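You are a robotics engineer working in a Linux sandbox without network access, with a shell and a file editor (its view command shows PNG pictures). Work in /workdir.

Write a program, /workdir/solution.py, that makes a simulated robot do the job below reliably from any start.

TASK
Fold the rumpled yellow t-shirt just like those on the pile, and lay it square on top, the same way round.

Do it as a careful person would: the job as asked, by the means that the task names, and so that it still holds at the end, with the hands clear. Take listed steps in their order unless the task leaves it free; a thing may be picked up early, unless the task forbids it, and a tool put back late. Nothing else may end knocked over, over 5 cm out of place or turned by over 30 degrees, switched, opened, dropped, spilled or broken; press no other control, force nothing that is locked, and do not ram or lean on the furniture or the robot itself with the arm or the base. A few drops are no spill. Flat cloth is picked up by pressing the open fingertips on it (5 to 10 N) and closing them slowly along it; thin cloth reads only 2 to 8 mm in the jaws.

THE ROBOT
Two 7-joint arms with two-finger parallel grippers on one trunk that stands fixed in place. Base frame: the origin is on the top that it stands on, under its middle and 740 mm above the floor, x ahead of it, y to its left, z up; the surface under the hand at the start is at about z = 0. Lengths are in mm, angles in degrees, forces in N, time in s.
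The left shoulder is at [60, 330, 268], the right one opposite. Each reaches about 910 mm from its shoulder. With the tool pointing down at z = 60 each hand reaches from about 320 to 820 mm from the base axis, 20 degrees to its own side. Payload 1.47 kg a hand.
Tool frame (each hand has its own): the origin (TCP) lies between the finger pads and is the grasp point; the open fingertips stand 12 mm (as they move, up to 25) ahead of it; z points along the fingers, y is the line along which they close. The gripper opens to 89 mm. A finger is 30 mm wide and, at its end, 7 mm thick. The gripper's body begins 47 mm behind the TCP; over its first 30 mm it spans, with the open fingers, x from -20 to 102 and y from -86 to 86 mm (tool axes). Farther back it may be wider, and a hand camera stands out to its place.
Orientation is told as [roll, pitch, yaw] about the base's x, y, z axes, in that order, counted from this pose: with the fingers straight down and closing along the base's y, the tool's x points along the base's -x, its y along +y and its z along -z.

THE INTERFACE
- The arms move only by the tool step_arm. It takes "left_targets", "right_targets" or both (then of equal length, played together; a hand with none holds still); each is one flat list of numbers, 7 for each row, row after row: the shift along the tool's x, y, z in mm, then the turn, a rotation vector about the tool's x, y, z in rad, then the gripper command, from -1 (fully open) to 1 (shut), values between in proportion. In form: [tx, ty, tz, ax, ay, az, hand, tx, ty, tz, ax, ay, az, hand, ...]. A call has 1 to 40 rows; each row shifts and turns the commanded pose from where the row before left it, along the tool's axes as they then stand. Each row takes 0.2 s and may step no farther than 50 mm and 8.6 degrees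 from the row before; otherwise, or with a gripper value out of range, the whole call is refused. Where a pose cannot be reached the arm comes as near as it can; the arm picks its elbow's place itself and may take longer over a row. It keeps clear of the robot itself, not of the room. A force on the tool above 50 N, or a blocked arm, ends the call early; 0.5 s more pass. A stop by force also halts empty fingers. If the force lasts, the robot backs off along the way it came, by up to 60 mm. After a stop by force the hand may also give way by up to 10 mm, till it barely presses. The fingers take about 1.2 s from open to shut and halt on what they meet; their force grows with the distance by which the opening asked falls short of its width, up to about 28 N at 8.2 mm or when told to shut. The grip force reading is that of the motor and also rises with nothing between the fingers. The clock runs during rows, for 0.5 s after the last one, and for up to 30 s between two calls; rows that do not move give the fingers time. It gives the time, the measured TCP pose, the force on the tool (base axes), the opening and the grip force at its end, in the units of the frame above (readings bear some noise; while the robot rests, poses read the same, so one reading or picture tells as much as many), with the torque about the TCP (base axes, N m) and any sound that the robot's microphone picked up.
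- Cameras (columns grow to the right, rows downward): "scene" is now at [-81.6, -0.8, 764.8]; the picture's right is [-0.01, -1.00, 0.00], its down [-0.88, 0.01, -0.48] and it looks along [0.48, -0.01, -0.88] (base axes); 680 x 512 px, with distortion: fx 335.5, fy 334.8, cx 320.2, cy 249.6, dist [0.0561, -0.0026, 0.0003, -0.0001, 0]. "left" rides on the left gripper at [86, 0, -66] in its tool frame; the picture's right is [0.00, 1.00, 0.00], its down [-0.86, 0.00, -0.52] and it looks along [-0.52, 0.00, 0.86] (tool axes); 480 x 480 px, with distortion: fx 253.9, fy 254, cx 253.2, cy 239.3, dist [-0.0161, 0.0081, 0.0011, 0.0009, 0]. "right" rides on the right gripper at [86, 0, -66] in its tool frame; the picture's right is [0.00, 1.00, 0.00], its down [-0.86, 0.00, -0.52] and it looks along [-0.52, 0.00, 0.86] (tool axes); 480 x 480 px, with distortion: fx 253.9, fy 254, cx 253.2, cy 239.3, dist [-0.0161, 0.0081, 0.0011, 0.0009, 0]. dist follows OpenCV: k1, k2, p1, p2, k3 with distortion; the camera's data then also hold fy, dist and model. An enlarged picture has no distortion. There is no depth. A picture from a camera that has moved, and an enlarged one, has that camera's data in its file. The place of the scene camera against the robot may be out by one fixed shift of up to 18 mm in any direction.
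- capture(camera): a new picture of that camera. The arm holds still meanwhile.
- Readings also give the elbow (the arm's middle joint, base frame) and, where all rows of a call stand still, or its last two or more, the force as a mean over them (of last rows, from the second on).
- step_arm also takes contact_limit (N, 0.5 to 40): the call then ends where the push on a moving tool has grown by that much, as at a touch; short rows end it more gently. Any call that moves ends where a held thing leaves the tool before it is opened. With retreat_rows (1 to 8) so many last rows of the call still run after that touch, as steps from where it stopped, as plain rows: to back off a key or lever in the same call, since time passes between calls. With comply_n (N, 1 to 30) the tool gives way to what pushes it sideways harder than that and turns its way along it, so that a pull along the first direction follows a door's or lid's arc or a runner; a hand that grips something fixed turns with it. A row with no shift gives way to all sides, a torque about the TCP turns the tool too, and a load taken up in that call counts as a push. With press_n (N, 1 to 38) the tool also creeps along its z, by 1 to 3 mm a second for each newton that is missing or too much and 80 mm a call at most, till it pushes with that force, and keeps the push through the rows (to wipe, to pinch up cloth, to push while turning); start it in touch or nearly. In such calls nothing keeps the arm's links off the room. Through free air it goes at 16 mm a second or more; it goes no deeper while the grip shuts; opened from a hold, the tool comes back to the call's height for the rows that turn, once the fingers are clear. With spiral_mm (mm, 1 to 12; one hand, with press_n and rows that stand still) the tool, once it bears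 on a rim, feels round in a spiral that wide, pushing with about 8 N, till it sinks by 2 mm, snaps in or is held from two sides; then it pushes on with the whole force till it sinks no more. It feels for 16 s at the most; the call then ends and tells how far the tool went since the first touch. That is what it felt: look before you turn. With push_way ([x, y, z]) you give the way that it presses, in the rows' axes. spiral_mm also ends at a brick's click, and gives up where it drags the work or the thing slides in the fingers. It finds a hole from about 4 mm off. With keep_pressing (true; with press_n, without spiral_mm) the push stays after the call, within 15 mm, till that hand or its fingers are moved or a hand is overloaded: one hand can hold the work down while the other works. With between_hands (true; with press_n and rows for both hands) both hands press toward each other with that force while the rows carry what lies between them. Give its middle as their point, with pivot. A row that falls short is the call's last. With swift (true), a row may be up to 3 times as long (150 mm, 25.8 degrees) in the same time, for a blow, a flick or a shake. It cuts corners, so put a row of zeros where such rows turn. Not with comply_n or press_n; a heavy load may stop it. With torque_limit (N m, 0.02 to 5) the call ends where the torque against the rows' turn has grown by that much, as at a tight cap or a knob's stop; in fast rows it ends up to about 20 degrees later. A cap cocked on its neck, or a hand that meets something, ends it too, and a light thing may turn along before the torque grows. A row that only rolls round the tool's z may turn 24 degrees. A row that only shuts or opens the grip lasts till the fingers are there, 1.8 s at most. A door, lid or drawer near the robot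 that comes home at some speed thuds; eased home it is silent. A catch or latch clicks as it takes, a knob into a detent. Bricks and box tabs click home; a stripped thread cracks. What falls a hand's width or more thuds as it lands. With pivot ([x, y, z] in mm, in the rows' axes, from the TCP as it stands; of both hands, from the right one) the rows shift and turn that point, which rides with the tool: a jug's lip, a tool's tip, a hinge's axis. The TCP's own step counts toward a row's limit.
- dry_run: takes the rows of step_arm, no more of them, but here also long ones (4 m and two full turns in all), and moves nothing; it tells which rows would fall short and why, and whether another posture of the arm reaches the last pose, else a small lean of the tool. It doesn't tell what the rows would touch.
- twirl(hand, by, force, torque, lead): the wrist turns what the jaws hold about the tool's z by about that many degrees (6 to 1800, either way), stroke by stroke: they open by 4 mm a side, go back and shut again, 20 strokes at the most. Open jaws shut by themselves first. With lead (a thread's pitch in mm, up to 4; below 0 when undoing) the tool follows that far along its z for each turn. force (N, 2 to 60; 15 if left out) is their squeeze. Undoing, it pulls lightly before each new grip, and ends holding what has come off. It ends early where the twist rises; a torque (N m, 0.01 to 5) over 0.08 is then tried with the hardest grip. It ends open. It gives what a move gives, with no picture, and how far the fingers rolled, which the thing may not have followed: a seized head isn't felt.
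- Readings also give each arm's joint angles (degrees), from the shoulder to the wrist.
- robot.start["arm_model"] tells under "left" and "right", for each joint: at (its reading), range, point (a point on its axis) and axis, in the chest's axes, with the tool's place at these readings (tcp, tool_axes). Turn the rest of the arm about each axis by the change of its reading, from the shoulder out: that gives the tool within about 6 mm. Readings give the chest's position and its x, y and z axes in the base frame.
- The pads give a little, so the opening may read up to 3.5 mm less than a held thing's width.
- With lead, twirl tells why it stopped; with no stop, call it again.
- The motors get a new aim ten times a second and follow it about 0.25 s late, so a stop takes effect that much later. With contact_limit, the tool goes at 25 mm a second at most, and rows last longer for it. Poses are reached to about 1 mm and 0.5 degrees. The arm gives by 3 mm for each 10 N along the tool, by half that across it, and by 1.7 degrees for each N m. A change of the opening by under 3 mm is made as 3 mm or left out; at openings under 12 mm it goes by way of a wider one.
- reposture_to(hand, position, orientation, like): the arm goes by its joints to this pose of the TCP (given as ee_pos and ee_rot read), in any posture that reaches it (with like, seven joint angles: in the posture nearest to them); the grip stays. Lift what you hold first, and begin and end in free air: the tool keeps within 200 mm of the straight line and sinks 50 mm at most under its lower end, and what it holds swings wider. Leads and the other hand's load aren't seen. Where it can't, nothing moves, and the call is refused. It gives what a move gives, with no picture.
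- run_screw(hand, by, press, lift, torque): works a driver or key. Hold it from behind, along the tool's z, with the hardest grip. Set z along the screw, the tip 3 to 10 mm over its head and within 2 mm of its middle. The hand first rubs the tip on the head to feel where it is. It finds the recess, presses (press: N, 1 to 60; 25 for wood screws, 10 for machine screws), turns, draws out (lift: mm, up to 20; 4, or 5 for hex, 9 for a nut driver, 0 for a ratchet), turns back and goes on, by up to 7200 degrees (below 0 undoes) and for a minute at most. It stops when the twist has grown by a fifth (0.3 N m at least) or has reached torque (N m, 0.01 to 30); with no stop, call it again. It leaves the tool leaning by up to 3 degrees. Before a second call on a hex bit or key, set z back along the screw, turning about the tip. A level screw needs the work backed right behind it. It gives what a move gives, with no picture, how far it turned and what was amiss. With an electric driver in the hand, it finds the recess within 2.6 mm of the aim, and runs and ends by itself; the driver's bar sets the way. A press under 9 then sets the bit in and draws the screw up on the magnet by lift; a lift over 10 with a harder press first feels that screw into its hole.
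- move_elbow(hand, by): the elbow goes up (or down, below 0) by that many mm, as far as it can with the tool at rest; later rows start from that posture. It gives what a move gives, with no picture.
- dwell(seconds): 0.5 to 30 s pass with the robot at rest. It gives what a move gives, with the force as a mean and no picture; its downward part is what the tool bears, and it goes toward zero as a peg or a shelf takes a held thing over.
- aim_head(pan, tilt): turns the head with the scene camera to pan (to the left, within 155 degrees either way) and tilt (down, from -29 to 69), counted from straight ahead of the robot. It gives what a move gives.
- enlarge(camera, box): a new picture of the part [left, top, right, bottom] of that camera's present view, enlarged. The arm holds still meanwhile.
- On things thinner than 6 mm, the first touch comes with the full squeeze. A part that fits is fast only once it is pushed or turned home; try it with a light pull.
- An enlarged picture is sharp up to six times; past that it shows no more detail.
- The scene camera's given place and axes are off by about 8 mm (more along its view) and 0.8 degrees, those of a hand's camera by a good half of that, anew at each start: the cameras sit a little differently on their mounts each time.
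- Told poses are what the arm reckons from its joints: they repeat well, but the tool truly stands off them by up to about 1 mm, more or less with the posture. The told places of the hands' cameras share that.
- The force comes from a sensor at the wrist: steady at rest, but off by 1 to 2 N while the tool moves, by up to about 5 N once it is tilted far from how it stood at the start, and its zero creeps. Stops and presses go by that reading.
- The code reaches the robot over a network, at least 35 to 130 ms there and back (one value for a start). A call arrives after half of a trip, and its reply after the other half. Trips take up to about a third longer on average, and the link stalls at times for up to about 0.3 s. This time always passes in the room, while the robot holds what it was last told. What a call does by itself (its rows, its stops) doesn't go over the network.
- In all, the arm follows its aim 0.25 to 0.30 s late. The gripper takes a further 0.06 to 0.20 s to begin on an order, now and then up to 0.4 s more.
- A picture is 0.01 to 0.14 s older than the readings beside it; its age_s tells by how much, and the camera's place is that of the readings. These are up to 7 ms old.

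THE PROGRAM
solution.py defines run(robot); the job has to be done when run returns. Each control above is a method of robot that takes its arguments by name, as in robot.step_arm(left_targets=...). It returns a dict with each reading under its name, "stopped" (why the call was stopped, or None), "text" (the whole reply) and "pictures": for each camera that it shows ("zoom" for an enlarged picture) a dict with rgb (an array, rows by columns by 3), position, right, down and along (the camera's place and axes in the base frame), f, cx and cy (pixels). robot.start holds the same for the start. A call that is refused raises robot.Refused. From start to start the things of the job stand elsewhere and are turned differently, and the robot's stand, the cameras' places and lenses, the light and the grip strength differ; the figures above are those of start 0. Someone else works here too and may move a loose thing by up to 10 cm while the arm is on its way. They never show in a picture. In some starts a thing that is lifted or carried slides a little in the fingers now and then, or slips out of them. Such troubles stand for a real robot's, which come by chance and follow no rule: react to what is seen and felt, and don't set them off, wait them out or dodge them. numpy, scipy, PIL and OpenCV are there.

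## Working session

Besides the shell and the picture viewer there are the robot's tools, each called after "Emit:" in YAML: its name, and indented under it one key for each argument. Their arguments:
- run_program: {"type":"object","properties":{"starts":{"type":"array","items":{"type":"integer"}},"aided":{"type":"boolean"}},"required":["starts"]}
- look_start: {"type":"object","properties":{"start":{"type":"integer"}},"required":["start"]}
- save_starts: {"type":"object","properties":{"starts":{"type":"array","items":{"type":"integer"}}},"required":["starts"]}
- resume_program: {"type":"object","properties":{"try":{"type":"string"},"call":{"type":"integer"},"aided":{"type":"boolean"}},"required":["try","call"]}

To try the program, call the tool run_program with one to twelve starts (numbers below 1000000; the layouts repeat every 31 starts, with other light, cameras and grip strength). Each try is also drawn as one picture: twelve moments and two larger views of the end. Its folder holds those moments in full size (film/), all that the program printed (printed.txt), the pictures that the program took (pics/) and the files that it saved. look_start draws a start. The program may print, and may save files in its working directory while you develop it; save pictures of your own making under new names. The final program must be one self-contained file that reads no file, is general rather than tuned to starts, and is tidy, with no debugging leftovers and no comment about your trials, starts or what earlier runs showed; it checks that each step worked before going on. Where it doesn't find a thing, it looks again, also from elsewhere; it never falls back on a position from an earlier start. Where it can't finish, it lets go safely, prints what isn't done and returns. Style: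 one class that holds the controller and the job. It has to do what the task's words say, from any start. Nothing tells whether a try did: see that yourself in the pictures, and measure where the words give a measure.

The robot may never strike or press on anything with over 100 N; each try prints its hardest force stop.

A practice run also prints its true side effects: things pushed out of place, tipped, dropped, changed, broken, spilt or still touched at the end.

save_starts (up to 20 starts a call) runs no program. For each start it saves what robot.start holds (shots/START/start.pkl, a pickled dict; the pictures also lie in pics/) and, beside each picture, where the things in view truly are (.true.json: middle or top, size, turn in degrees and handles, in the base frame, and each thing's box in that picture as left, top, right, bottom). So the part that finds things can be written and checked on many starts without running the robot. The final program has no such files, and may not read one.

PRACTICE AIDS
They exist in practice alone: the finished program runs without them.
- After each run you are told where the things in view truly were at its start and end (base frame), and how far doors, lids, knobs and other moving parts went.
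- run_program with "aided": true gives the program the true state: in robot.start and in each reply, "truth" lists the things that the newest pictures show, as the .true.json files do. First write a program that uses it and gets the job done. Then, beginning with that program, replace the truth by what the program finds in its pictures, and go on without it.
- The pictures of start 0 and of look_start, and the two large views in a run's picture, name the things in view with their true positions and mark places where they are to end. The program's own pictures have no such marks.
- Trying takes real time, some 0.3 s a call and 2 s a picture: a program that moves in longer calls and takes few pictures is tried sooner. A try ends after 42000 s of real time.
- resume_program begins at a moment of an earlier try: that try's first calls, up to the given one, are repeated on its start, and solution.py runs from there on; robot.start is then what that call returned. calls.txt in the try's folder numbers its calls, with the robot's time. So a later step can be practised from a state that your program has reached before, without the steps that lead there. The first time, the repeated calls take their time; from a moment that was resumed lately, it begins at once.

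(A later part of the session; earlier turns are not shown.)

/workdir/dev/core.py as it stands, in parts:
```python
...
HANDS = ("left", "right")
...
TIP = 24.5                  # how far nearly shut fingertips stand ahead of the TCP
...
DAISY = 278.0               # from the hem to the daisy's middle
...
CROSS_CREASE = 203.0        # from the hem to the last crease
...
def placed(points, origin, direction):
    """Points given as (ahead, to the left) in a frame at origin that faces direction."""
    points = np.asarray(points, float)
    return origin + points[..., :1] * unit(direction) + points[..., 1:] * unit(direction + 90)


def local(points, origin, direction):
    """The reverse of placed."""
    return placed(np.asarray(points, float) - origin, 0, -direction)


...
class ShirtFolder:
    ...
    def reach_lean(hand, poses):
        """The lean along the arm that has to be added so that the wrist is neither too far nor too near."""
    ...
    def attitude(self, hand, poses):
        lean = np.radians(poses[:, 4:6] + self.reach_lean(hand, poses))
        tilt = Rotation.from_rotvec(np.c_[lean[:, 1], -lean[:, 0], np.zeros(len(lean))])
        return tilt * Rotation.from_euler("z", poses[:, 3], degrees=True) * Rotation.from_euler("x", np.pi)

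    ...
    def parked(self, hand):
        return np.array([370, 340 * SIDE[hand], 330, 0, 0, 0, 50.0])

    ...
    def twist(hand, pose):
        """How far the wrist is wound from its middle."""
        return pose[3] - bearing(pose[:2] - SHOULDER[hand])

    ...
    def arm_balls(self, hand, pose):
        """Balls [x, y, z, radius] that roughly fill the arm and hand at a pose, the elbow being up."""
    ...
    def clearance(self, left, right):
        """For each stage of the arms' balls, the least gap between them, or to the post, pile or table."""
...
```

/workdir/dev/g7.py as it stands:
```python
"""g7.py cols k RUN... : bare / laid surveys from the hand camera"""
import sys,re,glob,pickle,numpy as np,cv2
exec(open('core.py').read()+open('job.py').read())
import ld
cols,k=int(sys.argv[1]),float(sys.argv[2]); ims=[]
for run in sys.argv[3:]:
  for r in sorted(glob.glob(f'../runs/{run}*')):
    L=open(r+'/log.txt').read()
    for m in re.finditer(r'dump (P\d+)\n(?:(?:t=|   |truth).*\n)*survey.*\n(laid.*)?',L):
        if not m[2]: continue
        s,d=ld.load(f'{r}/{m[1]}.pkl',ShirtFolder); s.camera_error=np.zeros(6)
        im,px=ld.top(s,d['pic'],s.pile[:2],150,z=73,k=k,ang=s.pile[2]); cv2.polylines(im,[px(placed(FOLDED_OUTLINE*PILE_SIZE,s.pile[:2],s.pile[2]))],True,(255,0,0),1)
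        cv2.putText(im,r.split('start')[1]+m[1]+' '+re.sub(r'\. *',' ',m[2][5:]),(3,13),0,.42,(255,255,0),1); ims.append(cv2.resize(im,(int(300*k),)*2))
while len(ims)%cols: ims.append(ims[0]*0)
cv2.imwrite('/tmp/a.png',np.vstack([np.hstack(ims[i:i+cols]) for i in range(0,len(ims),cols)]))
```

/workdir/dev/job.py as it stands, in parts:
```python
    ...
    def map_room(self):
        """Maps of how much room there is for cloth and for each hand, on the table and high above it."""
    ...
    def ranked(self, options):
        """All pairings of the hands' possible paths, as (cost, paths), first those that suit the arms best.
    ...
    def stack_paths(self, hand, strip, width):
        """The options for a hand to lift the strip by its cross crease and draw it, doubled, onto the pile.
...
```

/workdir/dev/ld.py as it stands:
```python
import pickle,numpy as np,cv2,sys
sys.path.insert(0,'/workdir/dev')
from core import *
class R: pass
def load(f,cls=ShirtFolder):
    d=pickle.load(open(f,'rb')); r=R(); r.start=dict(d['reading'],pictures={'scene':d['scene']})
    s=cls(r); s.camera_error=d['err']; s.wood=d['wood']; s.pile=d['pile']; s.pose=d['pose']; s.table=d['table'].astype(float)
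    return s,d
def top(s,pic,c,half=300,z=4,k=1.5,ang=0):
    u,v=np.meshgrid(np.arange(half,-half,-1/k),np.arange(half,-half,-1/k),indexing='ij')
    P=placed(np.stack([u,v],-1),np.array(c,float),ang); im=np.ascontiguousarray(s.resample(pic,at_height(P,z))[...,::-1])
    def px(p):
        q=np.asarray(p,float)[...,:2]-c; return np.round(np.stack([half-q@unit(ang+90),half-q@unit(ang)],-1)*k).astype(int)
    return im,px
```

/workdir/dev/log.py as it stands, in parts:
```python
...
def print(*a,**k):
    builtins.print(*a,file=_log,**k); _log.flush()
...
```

```bash
cd /workdir/dev; sed -n 70,100p k1.py; cat > r1.py <<'E'
import sys,pickle,numpy as np
exec(open('core.py').read()+open('job.py').read())
import ld
s,d=ld.load('../runs/020_start289/P11.pkl',ShirtFolder); s.map_room()
for h in HANDS: s.pose[h]=s.parked(h)
strip=np.r_[placed([275.35-DAISY+CROSS_CREASE,0],np.array([619.9,-253.1]),154.4),154.4]
O={h:s.stack_paths(h,strip,170) for h in HANDS}
def desc(h,p):
    L=p[:,4:6]+s.reach_lean(h,p); return f"hd {p[0,3]:.0f} pinch {local(L[0],0,strip[2]).round()} land {local(L[-1],0,s.pile[2]).round()} tw {s.twist(h,p[0]):.0f} {s.twist(h,p[-1]):.0f}"
for h in HANDS:
    for c,p in sorted(O[h],key=lambda o:o[0])[:6]: print(h,round(c),desc(h,p))
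R=s.ranked(O)
for c,P in R[:400:25]:
    g=s.clearance(*[np.array([s.arm_balls(h,q) for q in P[h]]) for h in HANDS])
    print(round(c),*[desc(h,P[h]) for h in HANDS],g.round(),sep=' | ')
E
python3 r1.py
```

```text
        f=s.place_to_drape(445,235,1); s.lay(f,1,265,305); s.release(['right'])
        st('B'); s.take_corners({'right':(placed([235,-95],f[:2],f[2]),f[2]-18)},23); s.info.append(('B',s.pose['right'].round().tolist(),round(s.splay))); m.taut=430; s.hold_up()
        st('drape2'); f=s.place_to_drape(430,270,-1); s.lay(f,-1,300,340); s.release(['left']); s.info.append(f.round().tolist())
        st('A'); s.take_corners({'left':(placed([255,100],f[:2],f[2]),f[2]+10)}); m.taut=300; s.hold_up(); s.info.append((round(s.splay),[round(s.pose[h][3]) for h in HANDS]))
        if s.way<0: st('swap'); f,b=s.place_to_swap(-s.way); s.cloth=s.fill(placed(SHIRT,f[:2],f[2])); s.swap_hands(-s.way)
        st('lay'); f=s.place_to_fold(*BY_HEM); s.cloth=s.fill(placed(SHIRT,f[:2],f[2])); s.lay_out(f,s.way,*BY_HEM)
        st('shoulders'); s.take_shoulders(s.cloth,f); m.taut=255; s.hold_up(); s.info.append(('sh',round(s.splay),f.round().tolist())); f=s.place_to_fold(*BY_SHOULDERS); s.cloth=s.fill(placed(SHIRT,f[:2],f[2])); st('shlay'); s.lay_out(f,s.way,*BY_SHOULDERS)
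      else: f=s.place_to_fold(*BY_HEM)
      sh=SHIRT.copy(); sh[:,0]=sh[:,0].clip(10,500); s.cloth=s.fill(placed(sh,f[:2],f[2]))
      c0=time.process_time()
      st('side1'); s.tuck_side(s.cloth,f,1,np.array([82.,82]),14); st('side2'); s.tuck_side(s.cloth,f,-1,np.array([-82.,-74]),4)
      s.dirn=f[2]; c1=time.process_time()
      st('stack'); s.stack(np.r_[placed([CROSS_CREASE,0],f[:2],f[2]),f[2]],170)
      st('off'); s.look=lambda a:(s.fill(placed([[0,60],[250,90],[250,-90],[0,-60]],a[:2].mean(0)+60*unit(bearing(a[2]-a[0])),bearing(a[2]-a[0]))),0); s.draw_out(s.take_off_pile())
    except Lost as e: m.issues.append((m.stage,'LOST',str(e)))
    print('==',k,'way',s.way,'t',round(t),round(m.clock),f.round(),s.pile.round(),s.costs)
    print('    ',s.info)
    for i in m.issues: print('    ',*i)
    sys.stdout.flush()
left 77 hd -116 pinch [-0.  2.] land [-18.  -2.] tw -67 -152
left 77 hd 64 pinch [-0.  2.] land [-18.  -2.] tw 113 28
left 82 hd -116 pinch [-0.  2.] land [-7. -8.] tw -67 -152
left 82 hd 64 pinch [-0.  2.] land [-7. -8.] tw 113 28
left 83 hd -116 pinch [-0.  2.] land [-30.   4.] tw -67 -153
left 83 hd 64 pinch [-0.  2.] land [-30.   4.] tw 113 27
right 17 hd -116 pinch [  0. -28.] land [ 35. -40.] tw -133 -206
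right 17 hd 64 pinch [  0. -28.] land [ 35. -40.] tw 47 -26
right 18 hd -116 pinch [  0. -20.] land [ 35. -32.] tw -133 -206
right 18 hd 64 pinch [  0. -20.] land [ 35. -32.] tw 47 -26
right 20 hd -116 pinch [  0. -12.] land [ 35. -24.] tw -133 -206
right 20 hd 64 pinch [  0. -12.] land [ 35. -24.] tw 47 -26
282 | hd 64 pinch [-0. 44.] land [-35.   7.] tw 111 27 | hd 64 pinch [  0. -12.] land [ 35. -24.] tw 47 -26 | [13. 18. 90. 90. 52.  7.  4.  4. 37. 28.]
305 | hd 64 pinch [-0. 36.] land [-20.  -1.] tw 112 28 | hd 64 pinch [  0. -12.] land [ 35. -24.] tw 47 -26 | [28. 36. 81. 80. 41.  4.  1. -4. 27. 28.]
313 | hd 64 pinch [-0. 28.] land [  5. -14.] tw 112 29 | hd 64 pinch [  0. -44.] land [ 35. -56.] tw 48 -26 | [44. 54. 95. 95. 89. -9.  5. 36. 30.  7.]
321 | hd 64 pinch [-0. 12.] land [  1. -12.] tw 112 28 | hd 64 pinch [  0. -44.] land [  5. -56.] tw 48 -27 | [ 33.  67.  90.  90.  68. -13.   1.  30.  20.   4.]
328 | hd 64 pinch [-0. 12.] land [-11.  -6.] tw 112 28 | hd 64 pinch [  0. -44.] land [-25. -56.] tw 48 -28 | [ 33.  67.  90.  90.  68. -13.   1.  31.  26.  15.]
334 | hd 64 pinch [-0. 36.] land [-44.  11.] tw 112 27 | hd 64 pinch [  0. -44.] land [ 20. -56.] tw 48 -27 | [28. 36. 97. 96. 90. -7.  6. 47. 67. 19.]
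340 | hd 64 pinch [-0. 28.] land [  5. -14.] tw 112 29 | hd 64 pinch [  0. -44.] land [-10. -56.] tw 48 -28 | [44. 54. 95. 95. 89. -9.  5. 33. 18.  8.]
346 | hd 64 pinch [-0. 28.] land [-41.   9.] tw 112 27 | hd 64 pinch [  0. -44.] land [-25. -56.] tw 48 -28 | [44. 54. 95. 95. 89. -9.  5. 40. 53. 15.]
355 | hd 64 pinch [-0. 36.] land [-44.  11.] tw 112 27 | hd 64 pinch [  0. -20.] land [ 20. -32.] tw 47 -26 | [ 28.  36.  91.  91.  54.   1. -10.   6.  54.  22.]
364 | hd 64 pinch [-0. 36.] land [-9. -7.] tw 112 28 | hd 64 pinch [  0. -20.] land [ 35. -32.] tw 47 -26 | [ 28.  36.  91.  91.  54.   1. -10.  -1.  21.  24.]
377 | hd 64 pinch [-0.  2.] land [ 16. -20.] tw 113 29 | hd 64 pinch [  0. -44.] land [  5. -56.] tw 48 -27 | [  6.  71.  71.  71.  54. -16.  -1.  26.   8.  -5.]
397 | hd -116 pinch [-0. 20.] land [-37.   8.] tw -68 -153 | hd 64 pinch [  0. -44.] land [ 35. -56.] tw 48 -26 | [  5.  59.  59.  58.  29. -11.   3.  13.  50.   7.]
408 | hd -116 pinch [-0. 28.] land [-6. -8.] tw -68 -152 | hd 64 pinch [  0. -44.] land [ 20. -56.] tw 48 -27 | [20. 58. 77. 75. 38. -9.  5. 10. 15. 19.]
417 | hd -116 pinch [-0. 36.] land [  2. -13.] tw -68 -152 | hd 64 pinch [  0. -44.] land [ 35. -56.] tw 48 -26 | [37. 52. 95. 92. 47. -7.  6. 12. 18.  7.]
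423 | hd 64 pinch [-0. 28.] land [-6. -8.] tw 112 28 | hd 64 pinch [  0. -36.] land [ 35. -48.] tw 48 -26 | [ 44.  54.  93.  93.  73. -24.  -7.  21.  32.  13.]
428 | hd -116 pinch [-0.  2.] land [-30.   4.] tw -67 -153 | hd 64 pinch [  0. -44.] land [ 35. -56.] tw 48 -26 | [ -2.  22.  22.  22.  13. -16.  -1.   8.  40.   7.]
```

```bash
cd /workdir/dev; cat > r2.py <<'E'
import sys,re,glob,pickle,numpy as np
exec(open('core.py').read()+open('job.py').read())
s=ShirtFolder.__new__(ShirtFolder)
for r in sorted(glob.glob('../runs/020*')+glob.glob('../runs/019*')):
    L=open(r+'/log.txt').read()
    for m in re.finditer(r'strip \[(.*?)\] (\[.*?\]) \d+ \[(.*?)\].*?dump (P\d+)\n(.*?)laid (.*?)\n',L,re.S):
        if 'strip [' in m[5]: continue
        f=np.array(m[1].split(),float); body=m[5]; pile=pickle.load(open(f"{r}/{re.findall(r'dump (P\d+)',body)[-1]}.pkl",'rb'))['pile']
        a=body[body.index("press_n"):]; rows=re.findall(r'     ([lr]) (\[.*?\]) at (\[.*?\]).*? w ([\d.]+)',a)[:6]
        out=[]
        for i in (0,2):
            for h,p,at,w in rows[2*i:2*i+2]:
                h={'l':'left','r':'right'}[h]; p=np.array(eval(p),float); l=p[4:6]+s.reach_lean(h,p); out.append(f"{local(l,0,(f if i==0 else pile)[2]).round().astype(int)}")
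        tips=[]
        for h,p,at,w in rows[:2]:
            h={'l':'left','r':'right'}[h]; p=np.array(eval(p),float); tips.append(local((np.array(eval(at))+TIP*s.attitude(h,p[None])[0].apply([0,0,1]))[:2],f[:2],f[2]))
        print(r[8:],'dir',round(f[2]),round(pile[2]),m[2],'pl',round(float(m[3].split()[1])),'pinch',*out[:2],'land',*out[2:],'w',[x[3] for x in rows[2:4]],'ds',round(tips[0][0]-tips[1][0],1),'y',[round(t[1]) for t in tips],re.sub(r'\. *',' ',m[6]))
E
python3 r2.py; python3 g7.py 6 1.0 019 020
```

```text
019_start251 dir -3 4 [182. 175.] pl 0 pinch [  0 -12] [ 0 28] land [-10 -24] [19 41] w ['5.9', '5.6'] ds -0.1 y [47, -43] [ 3 1 -1 16 ] [2 2 9 ] [-2 -2 ]
019_start257 dir 2 24 [189. 179.] pl -3 pinch [  0 -20] [ 0 28] land [  5 -20] [36 28] w ['6.0', '4.3'] ds -2.1 y [42, -38] [-4 7 16 26 ] [ 4 14 9 ] [ -3 -12 ]
019_start260 dir 2 2 [179. 183.] pl 3 pinch [  0 -12] [ 0 28] land [-25 -24] [-11  41] w ['6.5', '6.5'] ds -0.5 y [49, -45] [ 4 5 2 19 ] [3 3 9 ] [-1 -6 ]
019_start263 dir 187 198 [184. 167.] pl 2 pinch [ 0 36] [  0 -44] land [35 36] [  4 -45] w ['5.6', '5.6'] ds -0.6 y [-36, 32] [ 5 -4 15 18 ] [ 2 13 9 ] [15 -0 ]
019_start267 dir -24 340 [181. 185.] pl 1 pinch [  0 -28] [ 0 12] land [ 35 -39] [-37   2] w ['5.0', '6.9'] ds 2.6 y [47, -48] [-3 11 -3 29 ] [ 2 5 13 ] [-2 -2 ]
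019_start276 dir 6 11 [186. 178.] pl -1 pinch [  0 -20] [ 0 28] land [ 20 -20] [32 29] w ['6.0', '6.0'] ds 1.0 y [41, -37] [-8 8 2 34 ] [ 5 2 17 ] [-10 -6 ]
020_start279 dir -13 330 [160. 161.] pl 12 pinch [ -1 -20] [ 0 12] land [ 35 -32] [-41  -3] w ['7.2', '5.6'] ds -1.8 y [41, -43] [-8 9 -5 21 ] [ 4 8 12 ] [-7 6 ]
020_start283 dir -24 356 [173. 150.] pl -2 pinch [  0 -44] [ 0 29] land [ 20 -56] [-44  29] w ['4.3', '6.1'] ds 0.1 y [39, -41] [ 3 4 -1 22 ] [ 3 10 12 ] [  0 -18 ]
020_start287 dir 182 202 [158. 156.] pl 2 pinch [ 0 12] [  0 -44] land [35 24] [-25 -56] w ['6.8', '6.5'] ds 0.6 y [-40, 34] [ 4 6 7 -6 ] [ 5 10 3 ] [8 2 ]
020_start288 dir 1 25 [175. 160.] pl 1 pinch [  0 -12] [ 0 28] land [  5 -17] [35 33] w ['6.9', '6.3'] ds -0.8 y [46, -44] [-9 12 12 12 ] [ 3 15 7 ] [-4 -5 ]
020_start289 dir 154 95 [175. 164.] pl -7 pinch [ 0 44] [  0 -12] land [-35   7] [ 35 -24] w ['6.4', '6.8'] ds -0.4 y [-39, 46] [ 4 16 -6 25 ] [7 5 9 ] [  5 -11 ]
020_start292 dir 6 339 [179. 162.] pl -6 pinch [  0 -44] [ 0 12] land [  5 -49] [-13  18] w ['4.7', '6.0'] ds -1.7 y [40, -47] [-3 4 15 7 ] [3 9 9 ] [-4 -9 ]
020_start293 dir 6 355 [171. 155.] pl -4 pinch [  0 -20] [ 0 28] land [ 35 -32] [-1 39] w ['6.0', '6.5'] ds 1.3 y [43, -44] [-3 8 -6 -1 ] [5 4 4 ] [-1 -9 ]
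020_start295 dir 4 356 [173. 166.] pl -5 pinch [  0 -28] [ 0 20] land [-10 -40] [35 32] w ['4.8', '4.4'] ds -2.6 y [47, -45] [-3 6 2 4 ] [4 7 6 ] [  1 -13 ]
020_start296 dir 181 150 [166. 149.] pl -3 pinch [ 0 12] [  0 -44] land [35 24] [ 35 -56] w ['6.3', '5.7'] ds 1.8 y [-40, 38] [13 3 10 -6 ] [ 7 17 2 ] [16 -5 ]
020_start307 dir -1 11 [172. 163.] pl -5 pinch [  0 -20] [ 0 28] land [ 19 -25] [34 33] w ['6.0', '6.0'] ds 0.1 y [45, -42] [ 4 6 1 15 ] [4 7 7 ] [ -6 -12 ]
```

View /tmp/a.png

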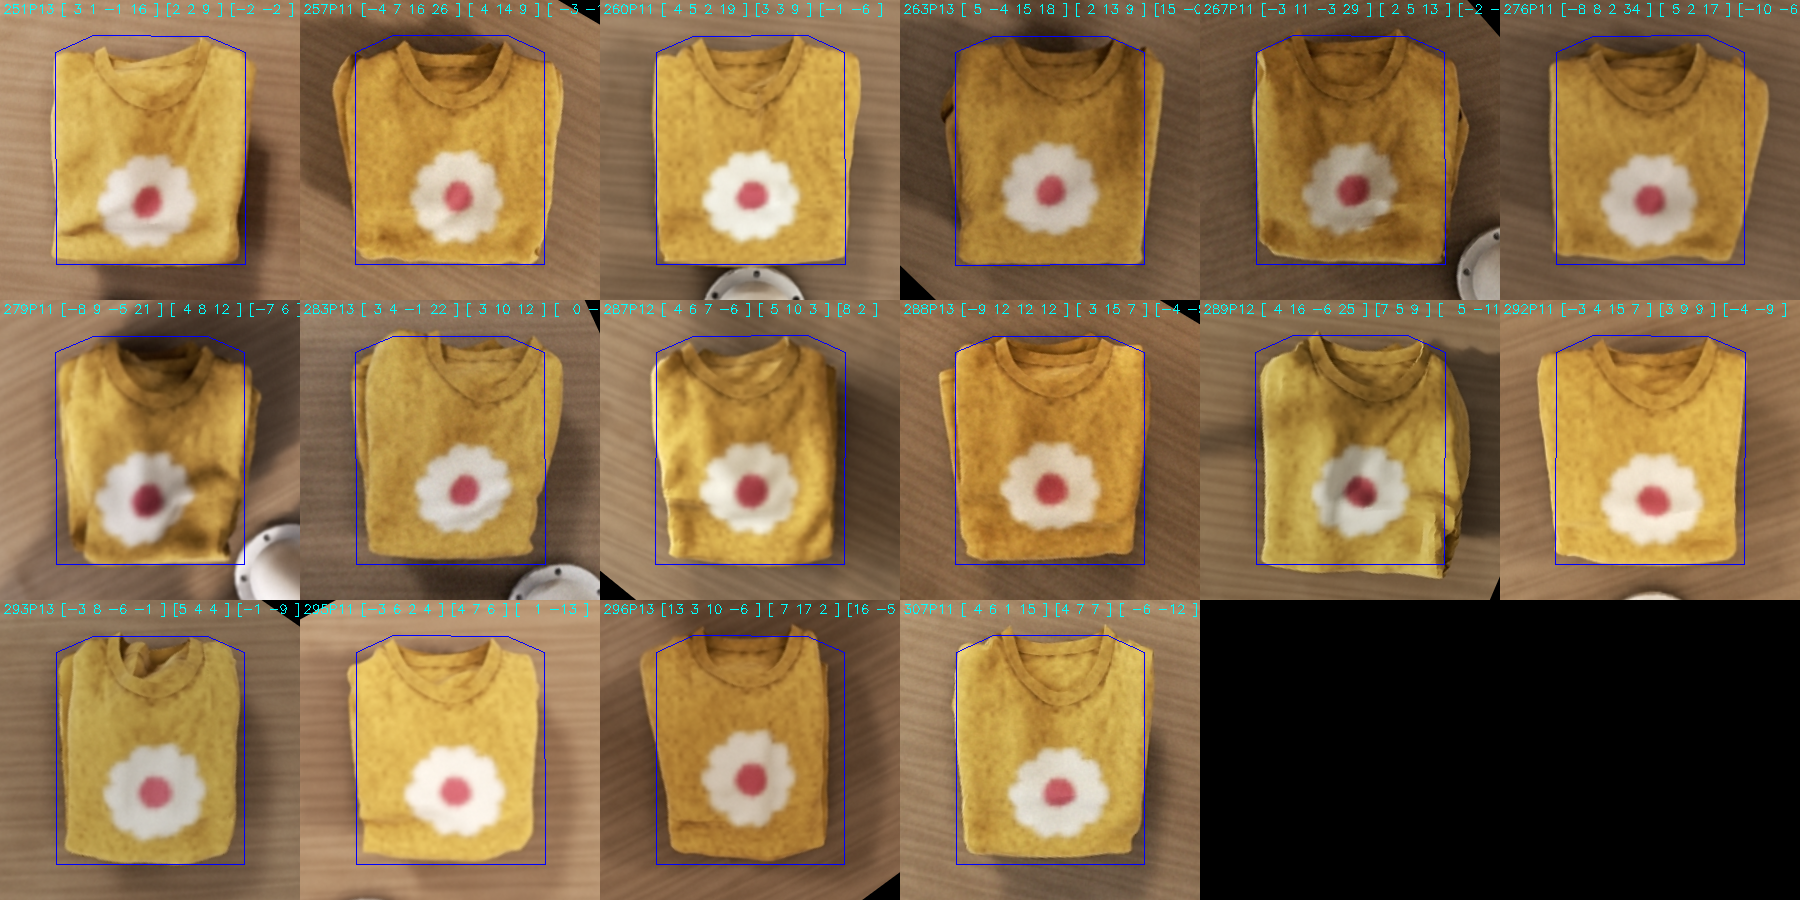

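```bash
cd /workdir/dev; for f in ../runs/019*/log.txt ../runs/020*/log.txt; do t=$(grep -h '^truth' $f | sed "s/.*'corners': \(.*\), 'top_z': \([0-9.]*\).*/\2 \1/"); [ -n "$t" ] && echo $f $t; done | python3 -c "
import sys,numpy as np
for l in sys.stdin:
    f,z,c=l.split(' ',2); c=np.array(eval(c.split(']]')[0]+']]'))[:,:2]; print(f[8:20],z,np.linalg.norm(c-np.roll(c,-1,0),axis=1).round())
"; grep -h '^truth' ../runs/020_start307/log.txt; python3 st.py 019; diff <(sed -n 1,60p core_v6.py) <(sed -n 1,60p core.py)
```

```text
020_start279 109.0 [197. 152. 188. 165.]
020_start283 108.0 [179. 156. 186. 198.]
020_start287 106.0 [176. 187. 160. 199.]
020_start288 101.0 [175. 198. 157. 200.]
020_start289 101.0 [182. 196. 174. 193.]
020_start292 107.0 [186. 172. 190. 191.]
020_start293 118.0 [199. 155. 201. 135.]
020_start295 112.0 [181. 159. 195. 172.]
020_start296 107.0 [200. 149. 218. 177.]
020_start307 107.0 [180. 194. 165. 199.]
truth [{'name': 'daisy t-shirt', 'centre': [394.0, -314.0, 76.0], 'corners': [[511.0, -387.0, 75.0], [471.0, -211.0, 96.0], [281.0, -251.0, 73.0], [314.0, -413.0, 76.0]], 'top_z': 107.0, 'own_corners': [[453.0, -254.0, 85.0], [512.0, -375.0, 76.0], [435.0, -267.0, 81.0], [453.0, -317.0, 67.0]], 'lies_open': 0.27, 'neck': [501.0, -297.0, 70.0]}]
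35a36,39
> SHOULDER_TIP = np.array([388.0, 145.0])     # where the shoulder meets the sleeve
> BY_HEM = (479.0, 14.0)      # where the hands begin and end, counted from the hem, when they lay it out
> BY_SHOULDERS = (-40.0, 370.0)
> RELAY = 0
39c43
< SIDE_CREASE = 86.0          # from the middle line to a folded side
---
> SIDE_CREASE = 82.0          # from the middle line to where a side is pinched
40a45
> CREASE_TAPER = 8.0          # how much nearer to the middle line the second side is pinched at its shoulder
42,43c47,48
< CROSS_GRIP = 48.0           # how far inside the folded sides that crease is pinched
< CROSS_ROLL = 0.0
---
> CROSS_GRIP = 36.0           # how far inside the folded sides that crease is pinched
> CROSS_ROLL = 12.0           # how far the hands then roll, so that the hanging sides stay shut
54,58d58
< 
< 
< def unit(degrees):
<     a = np.radians(degrees)
<     return np.stack([np.cos(a), np.sin(a)], -1)Traceback (most recent call last):
  File "/workdir/dev/st.py", line 23, in <module>
    cv2.imwrite('/tmp/a.png',np.vstack([np.hstack(ims[i:i+3]) for i in range(0,len(ims),3)]))
                             ~~~~~~~~~^^^^^^^^^^^^^^^^^^^^^^^^^^^^^^^^^^^^^^^^^^^^^^^^^^^^^^
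    return _nx.concatenate(arrs, 0, dtype=dtype, casting=casting)
           ~~~~~~~~~~~~~~~^^^^^^^^^^^^^^^^^^^^^^^^^^^^^^^^^^^^^^^
ValueError: need at least one array to concatenate
```

View /tmp/a.png

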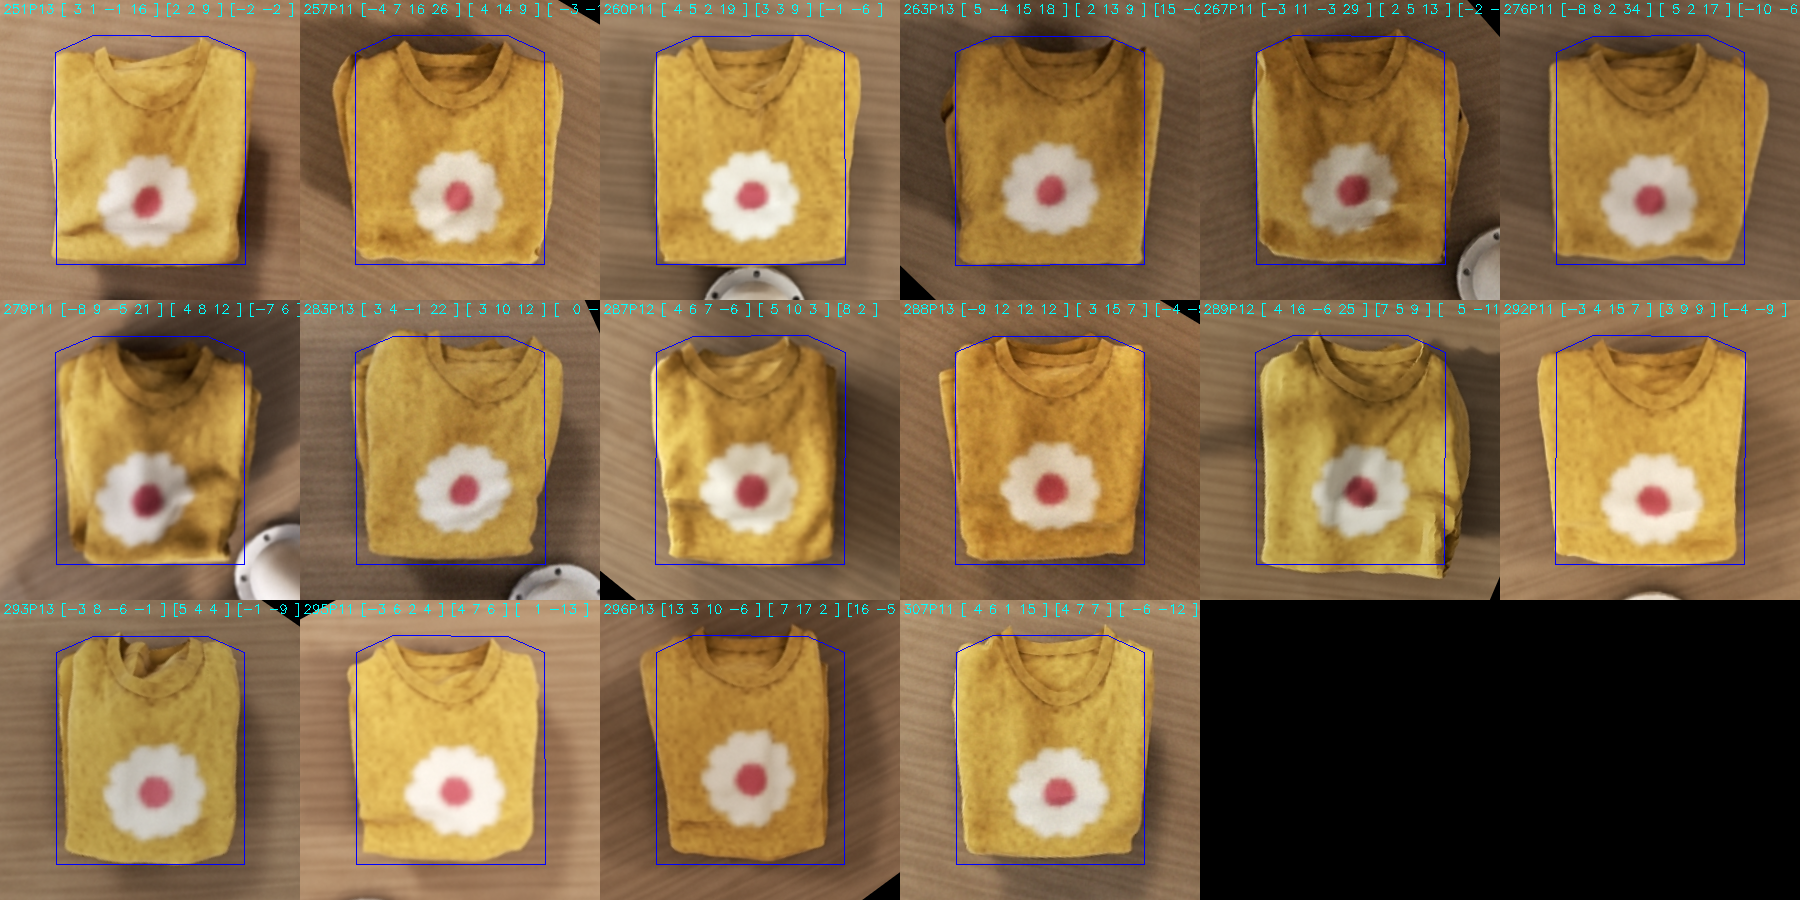

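```bash
cd /workdir/dev; for s in 286 303; do echo == $s; awk '/^t=/{t=$1} /^(hanging|flat|dump L|Starting|hem\?)/{print t,$0}' ../runs/020_start$s/log.txt | cut -c1-130; done; cat > g10.py <<'E'
"""g10.py cols w dirs...: all look dumps"""
import sys,glob,pickle,numpy as np,cv2
cols,w=int(sys.argv[1]),int(sys.argv[2]); ims=[]
for r in sys.argv[3:]:
    for f in sorted(glob.glob(f'../runs/{r}/L*.pkl')):
        im=pickle.load(open(f,'rb'))['pic']['rgb'][...,::-1]; k=w/max(im.shape[:2]); im=cv2.resize(im,None,fx=k,fy=k,interpolation=cv2.INTER_AREA); h=int(w*.76); o=np.zeros((h,w,3),'u1'); im=im[:h,:w]; o[:im.shape[0],:im.shape[1]]=im
        cv2.putText(o,f[-11:-4],(3,14),0,.5,(255,255,0),1); ims.append(o)
    while len(ims)%cols: ims.append(ims[0]*0)
cv2.imwrite('/tmp/a.png',np.vstack([np.hstack(ims[i:i+cols]) for i in range(0,len(ims),cols)]))
E
python3 g10.py 5 370 020_start286 020_start303
```

```text
== 286
t=17.9 dump L02
t=38.1 dump L03
t=51.9 hanging 358 200.0 3.3937997817993164
t=57.0 dump L04
t=70.2 hanging 293 396.0 11.0
t=81.6 dump L05
t=81.6 flat [246.  59.  -4.] 0.24 229.0 -44.0 0.0 None True
t=97.4 hanging 239 436.0 10.587599754333496
t=104.7 dump L06
t=119.4 hanging 407 278.0 3.3937997817993164
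t=124.9 dump L07
t=138.9 hanging 430 308.0 11.787599563598633
t=145.1 dump L08
t=145.1 hem? [346. 170.] [607. 272.] [0.12 0.13 0.12]
t=163.8 hanging 291 392.0 31.756595611572266
t=174.5 dump L09
t=187.6 hanging 281 338.0 11.787599563598633
t=198.5 dump L10
t=198.5 flat [118. 131. -13.] 0.56 293.0 87.0 5848.0 [332.6023699  -67.01553435] True
t=211.9 hanging 239 434.0 10.587599754333496
t=219.3 dump L11
t=235.0 hanging 459 238.0 3.3937997817993164
t=240.2 dump L12
t=253.9 hanging 355 304.0 3.3937997817993164
t=260.0 dump L13
t=260.0 hem? [358. 224.] [604. 211.] [1.18 0.47 0.62]
== 303
t=17.0 dump L02
t=32.1 dump L03
t=51.2 hanging 447 262.0 7.0
t=56.5 dump L04
t=70.1 hanging 415 306.0 4.599999904632568
t=76.2 dump L05
t=76.2 hem? [ 256. -142.] [ 529. -208.] [0.1  0.45 0.85]
t=90.6 hanging 294 388.0 4.599999904632568
t=100.5 dump L06
t=100.5 flat [163.  -6.   6.] 0.6 246.0 39.0 3456.0 None True
t=117.7 hanging 331 414.0 5.0
t=124.8 dump L07
t=124.8 hem? [268. 190.] [ 288. -116.] [0.04 0.76 0.66]
t=139.2 hanging 295 398.0 7.0
t=149.4 dump L08
t=149.4 flat [178.  -9.   4.] 0.88 309.0 24.0 6308.0 [289.46580195 -17.84303119] True
t=165.1 hanging 281 416.0 5.0
t=175.9 dump L09
t=175.9 flat [183.  14.  -6.] 0.85 308.0 35.0 6052.0 [298.50863858  -1.96201849] False
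t=188.7 hanging 290 380.0 5.0
t=199.6 dump L10
t=199.6 flat [177.  -5.   0.] 0.9 309.0 21.0 5848.0 [280.59895528  -0.94955601] True
t=222.0 dump L11
t=244.8 dump L12
```

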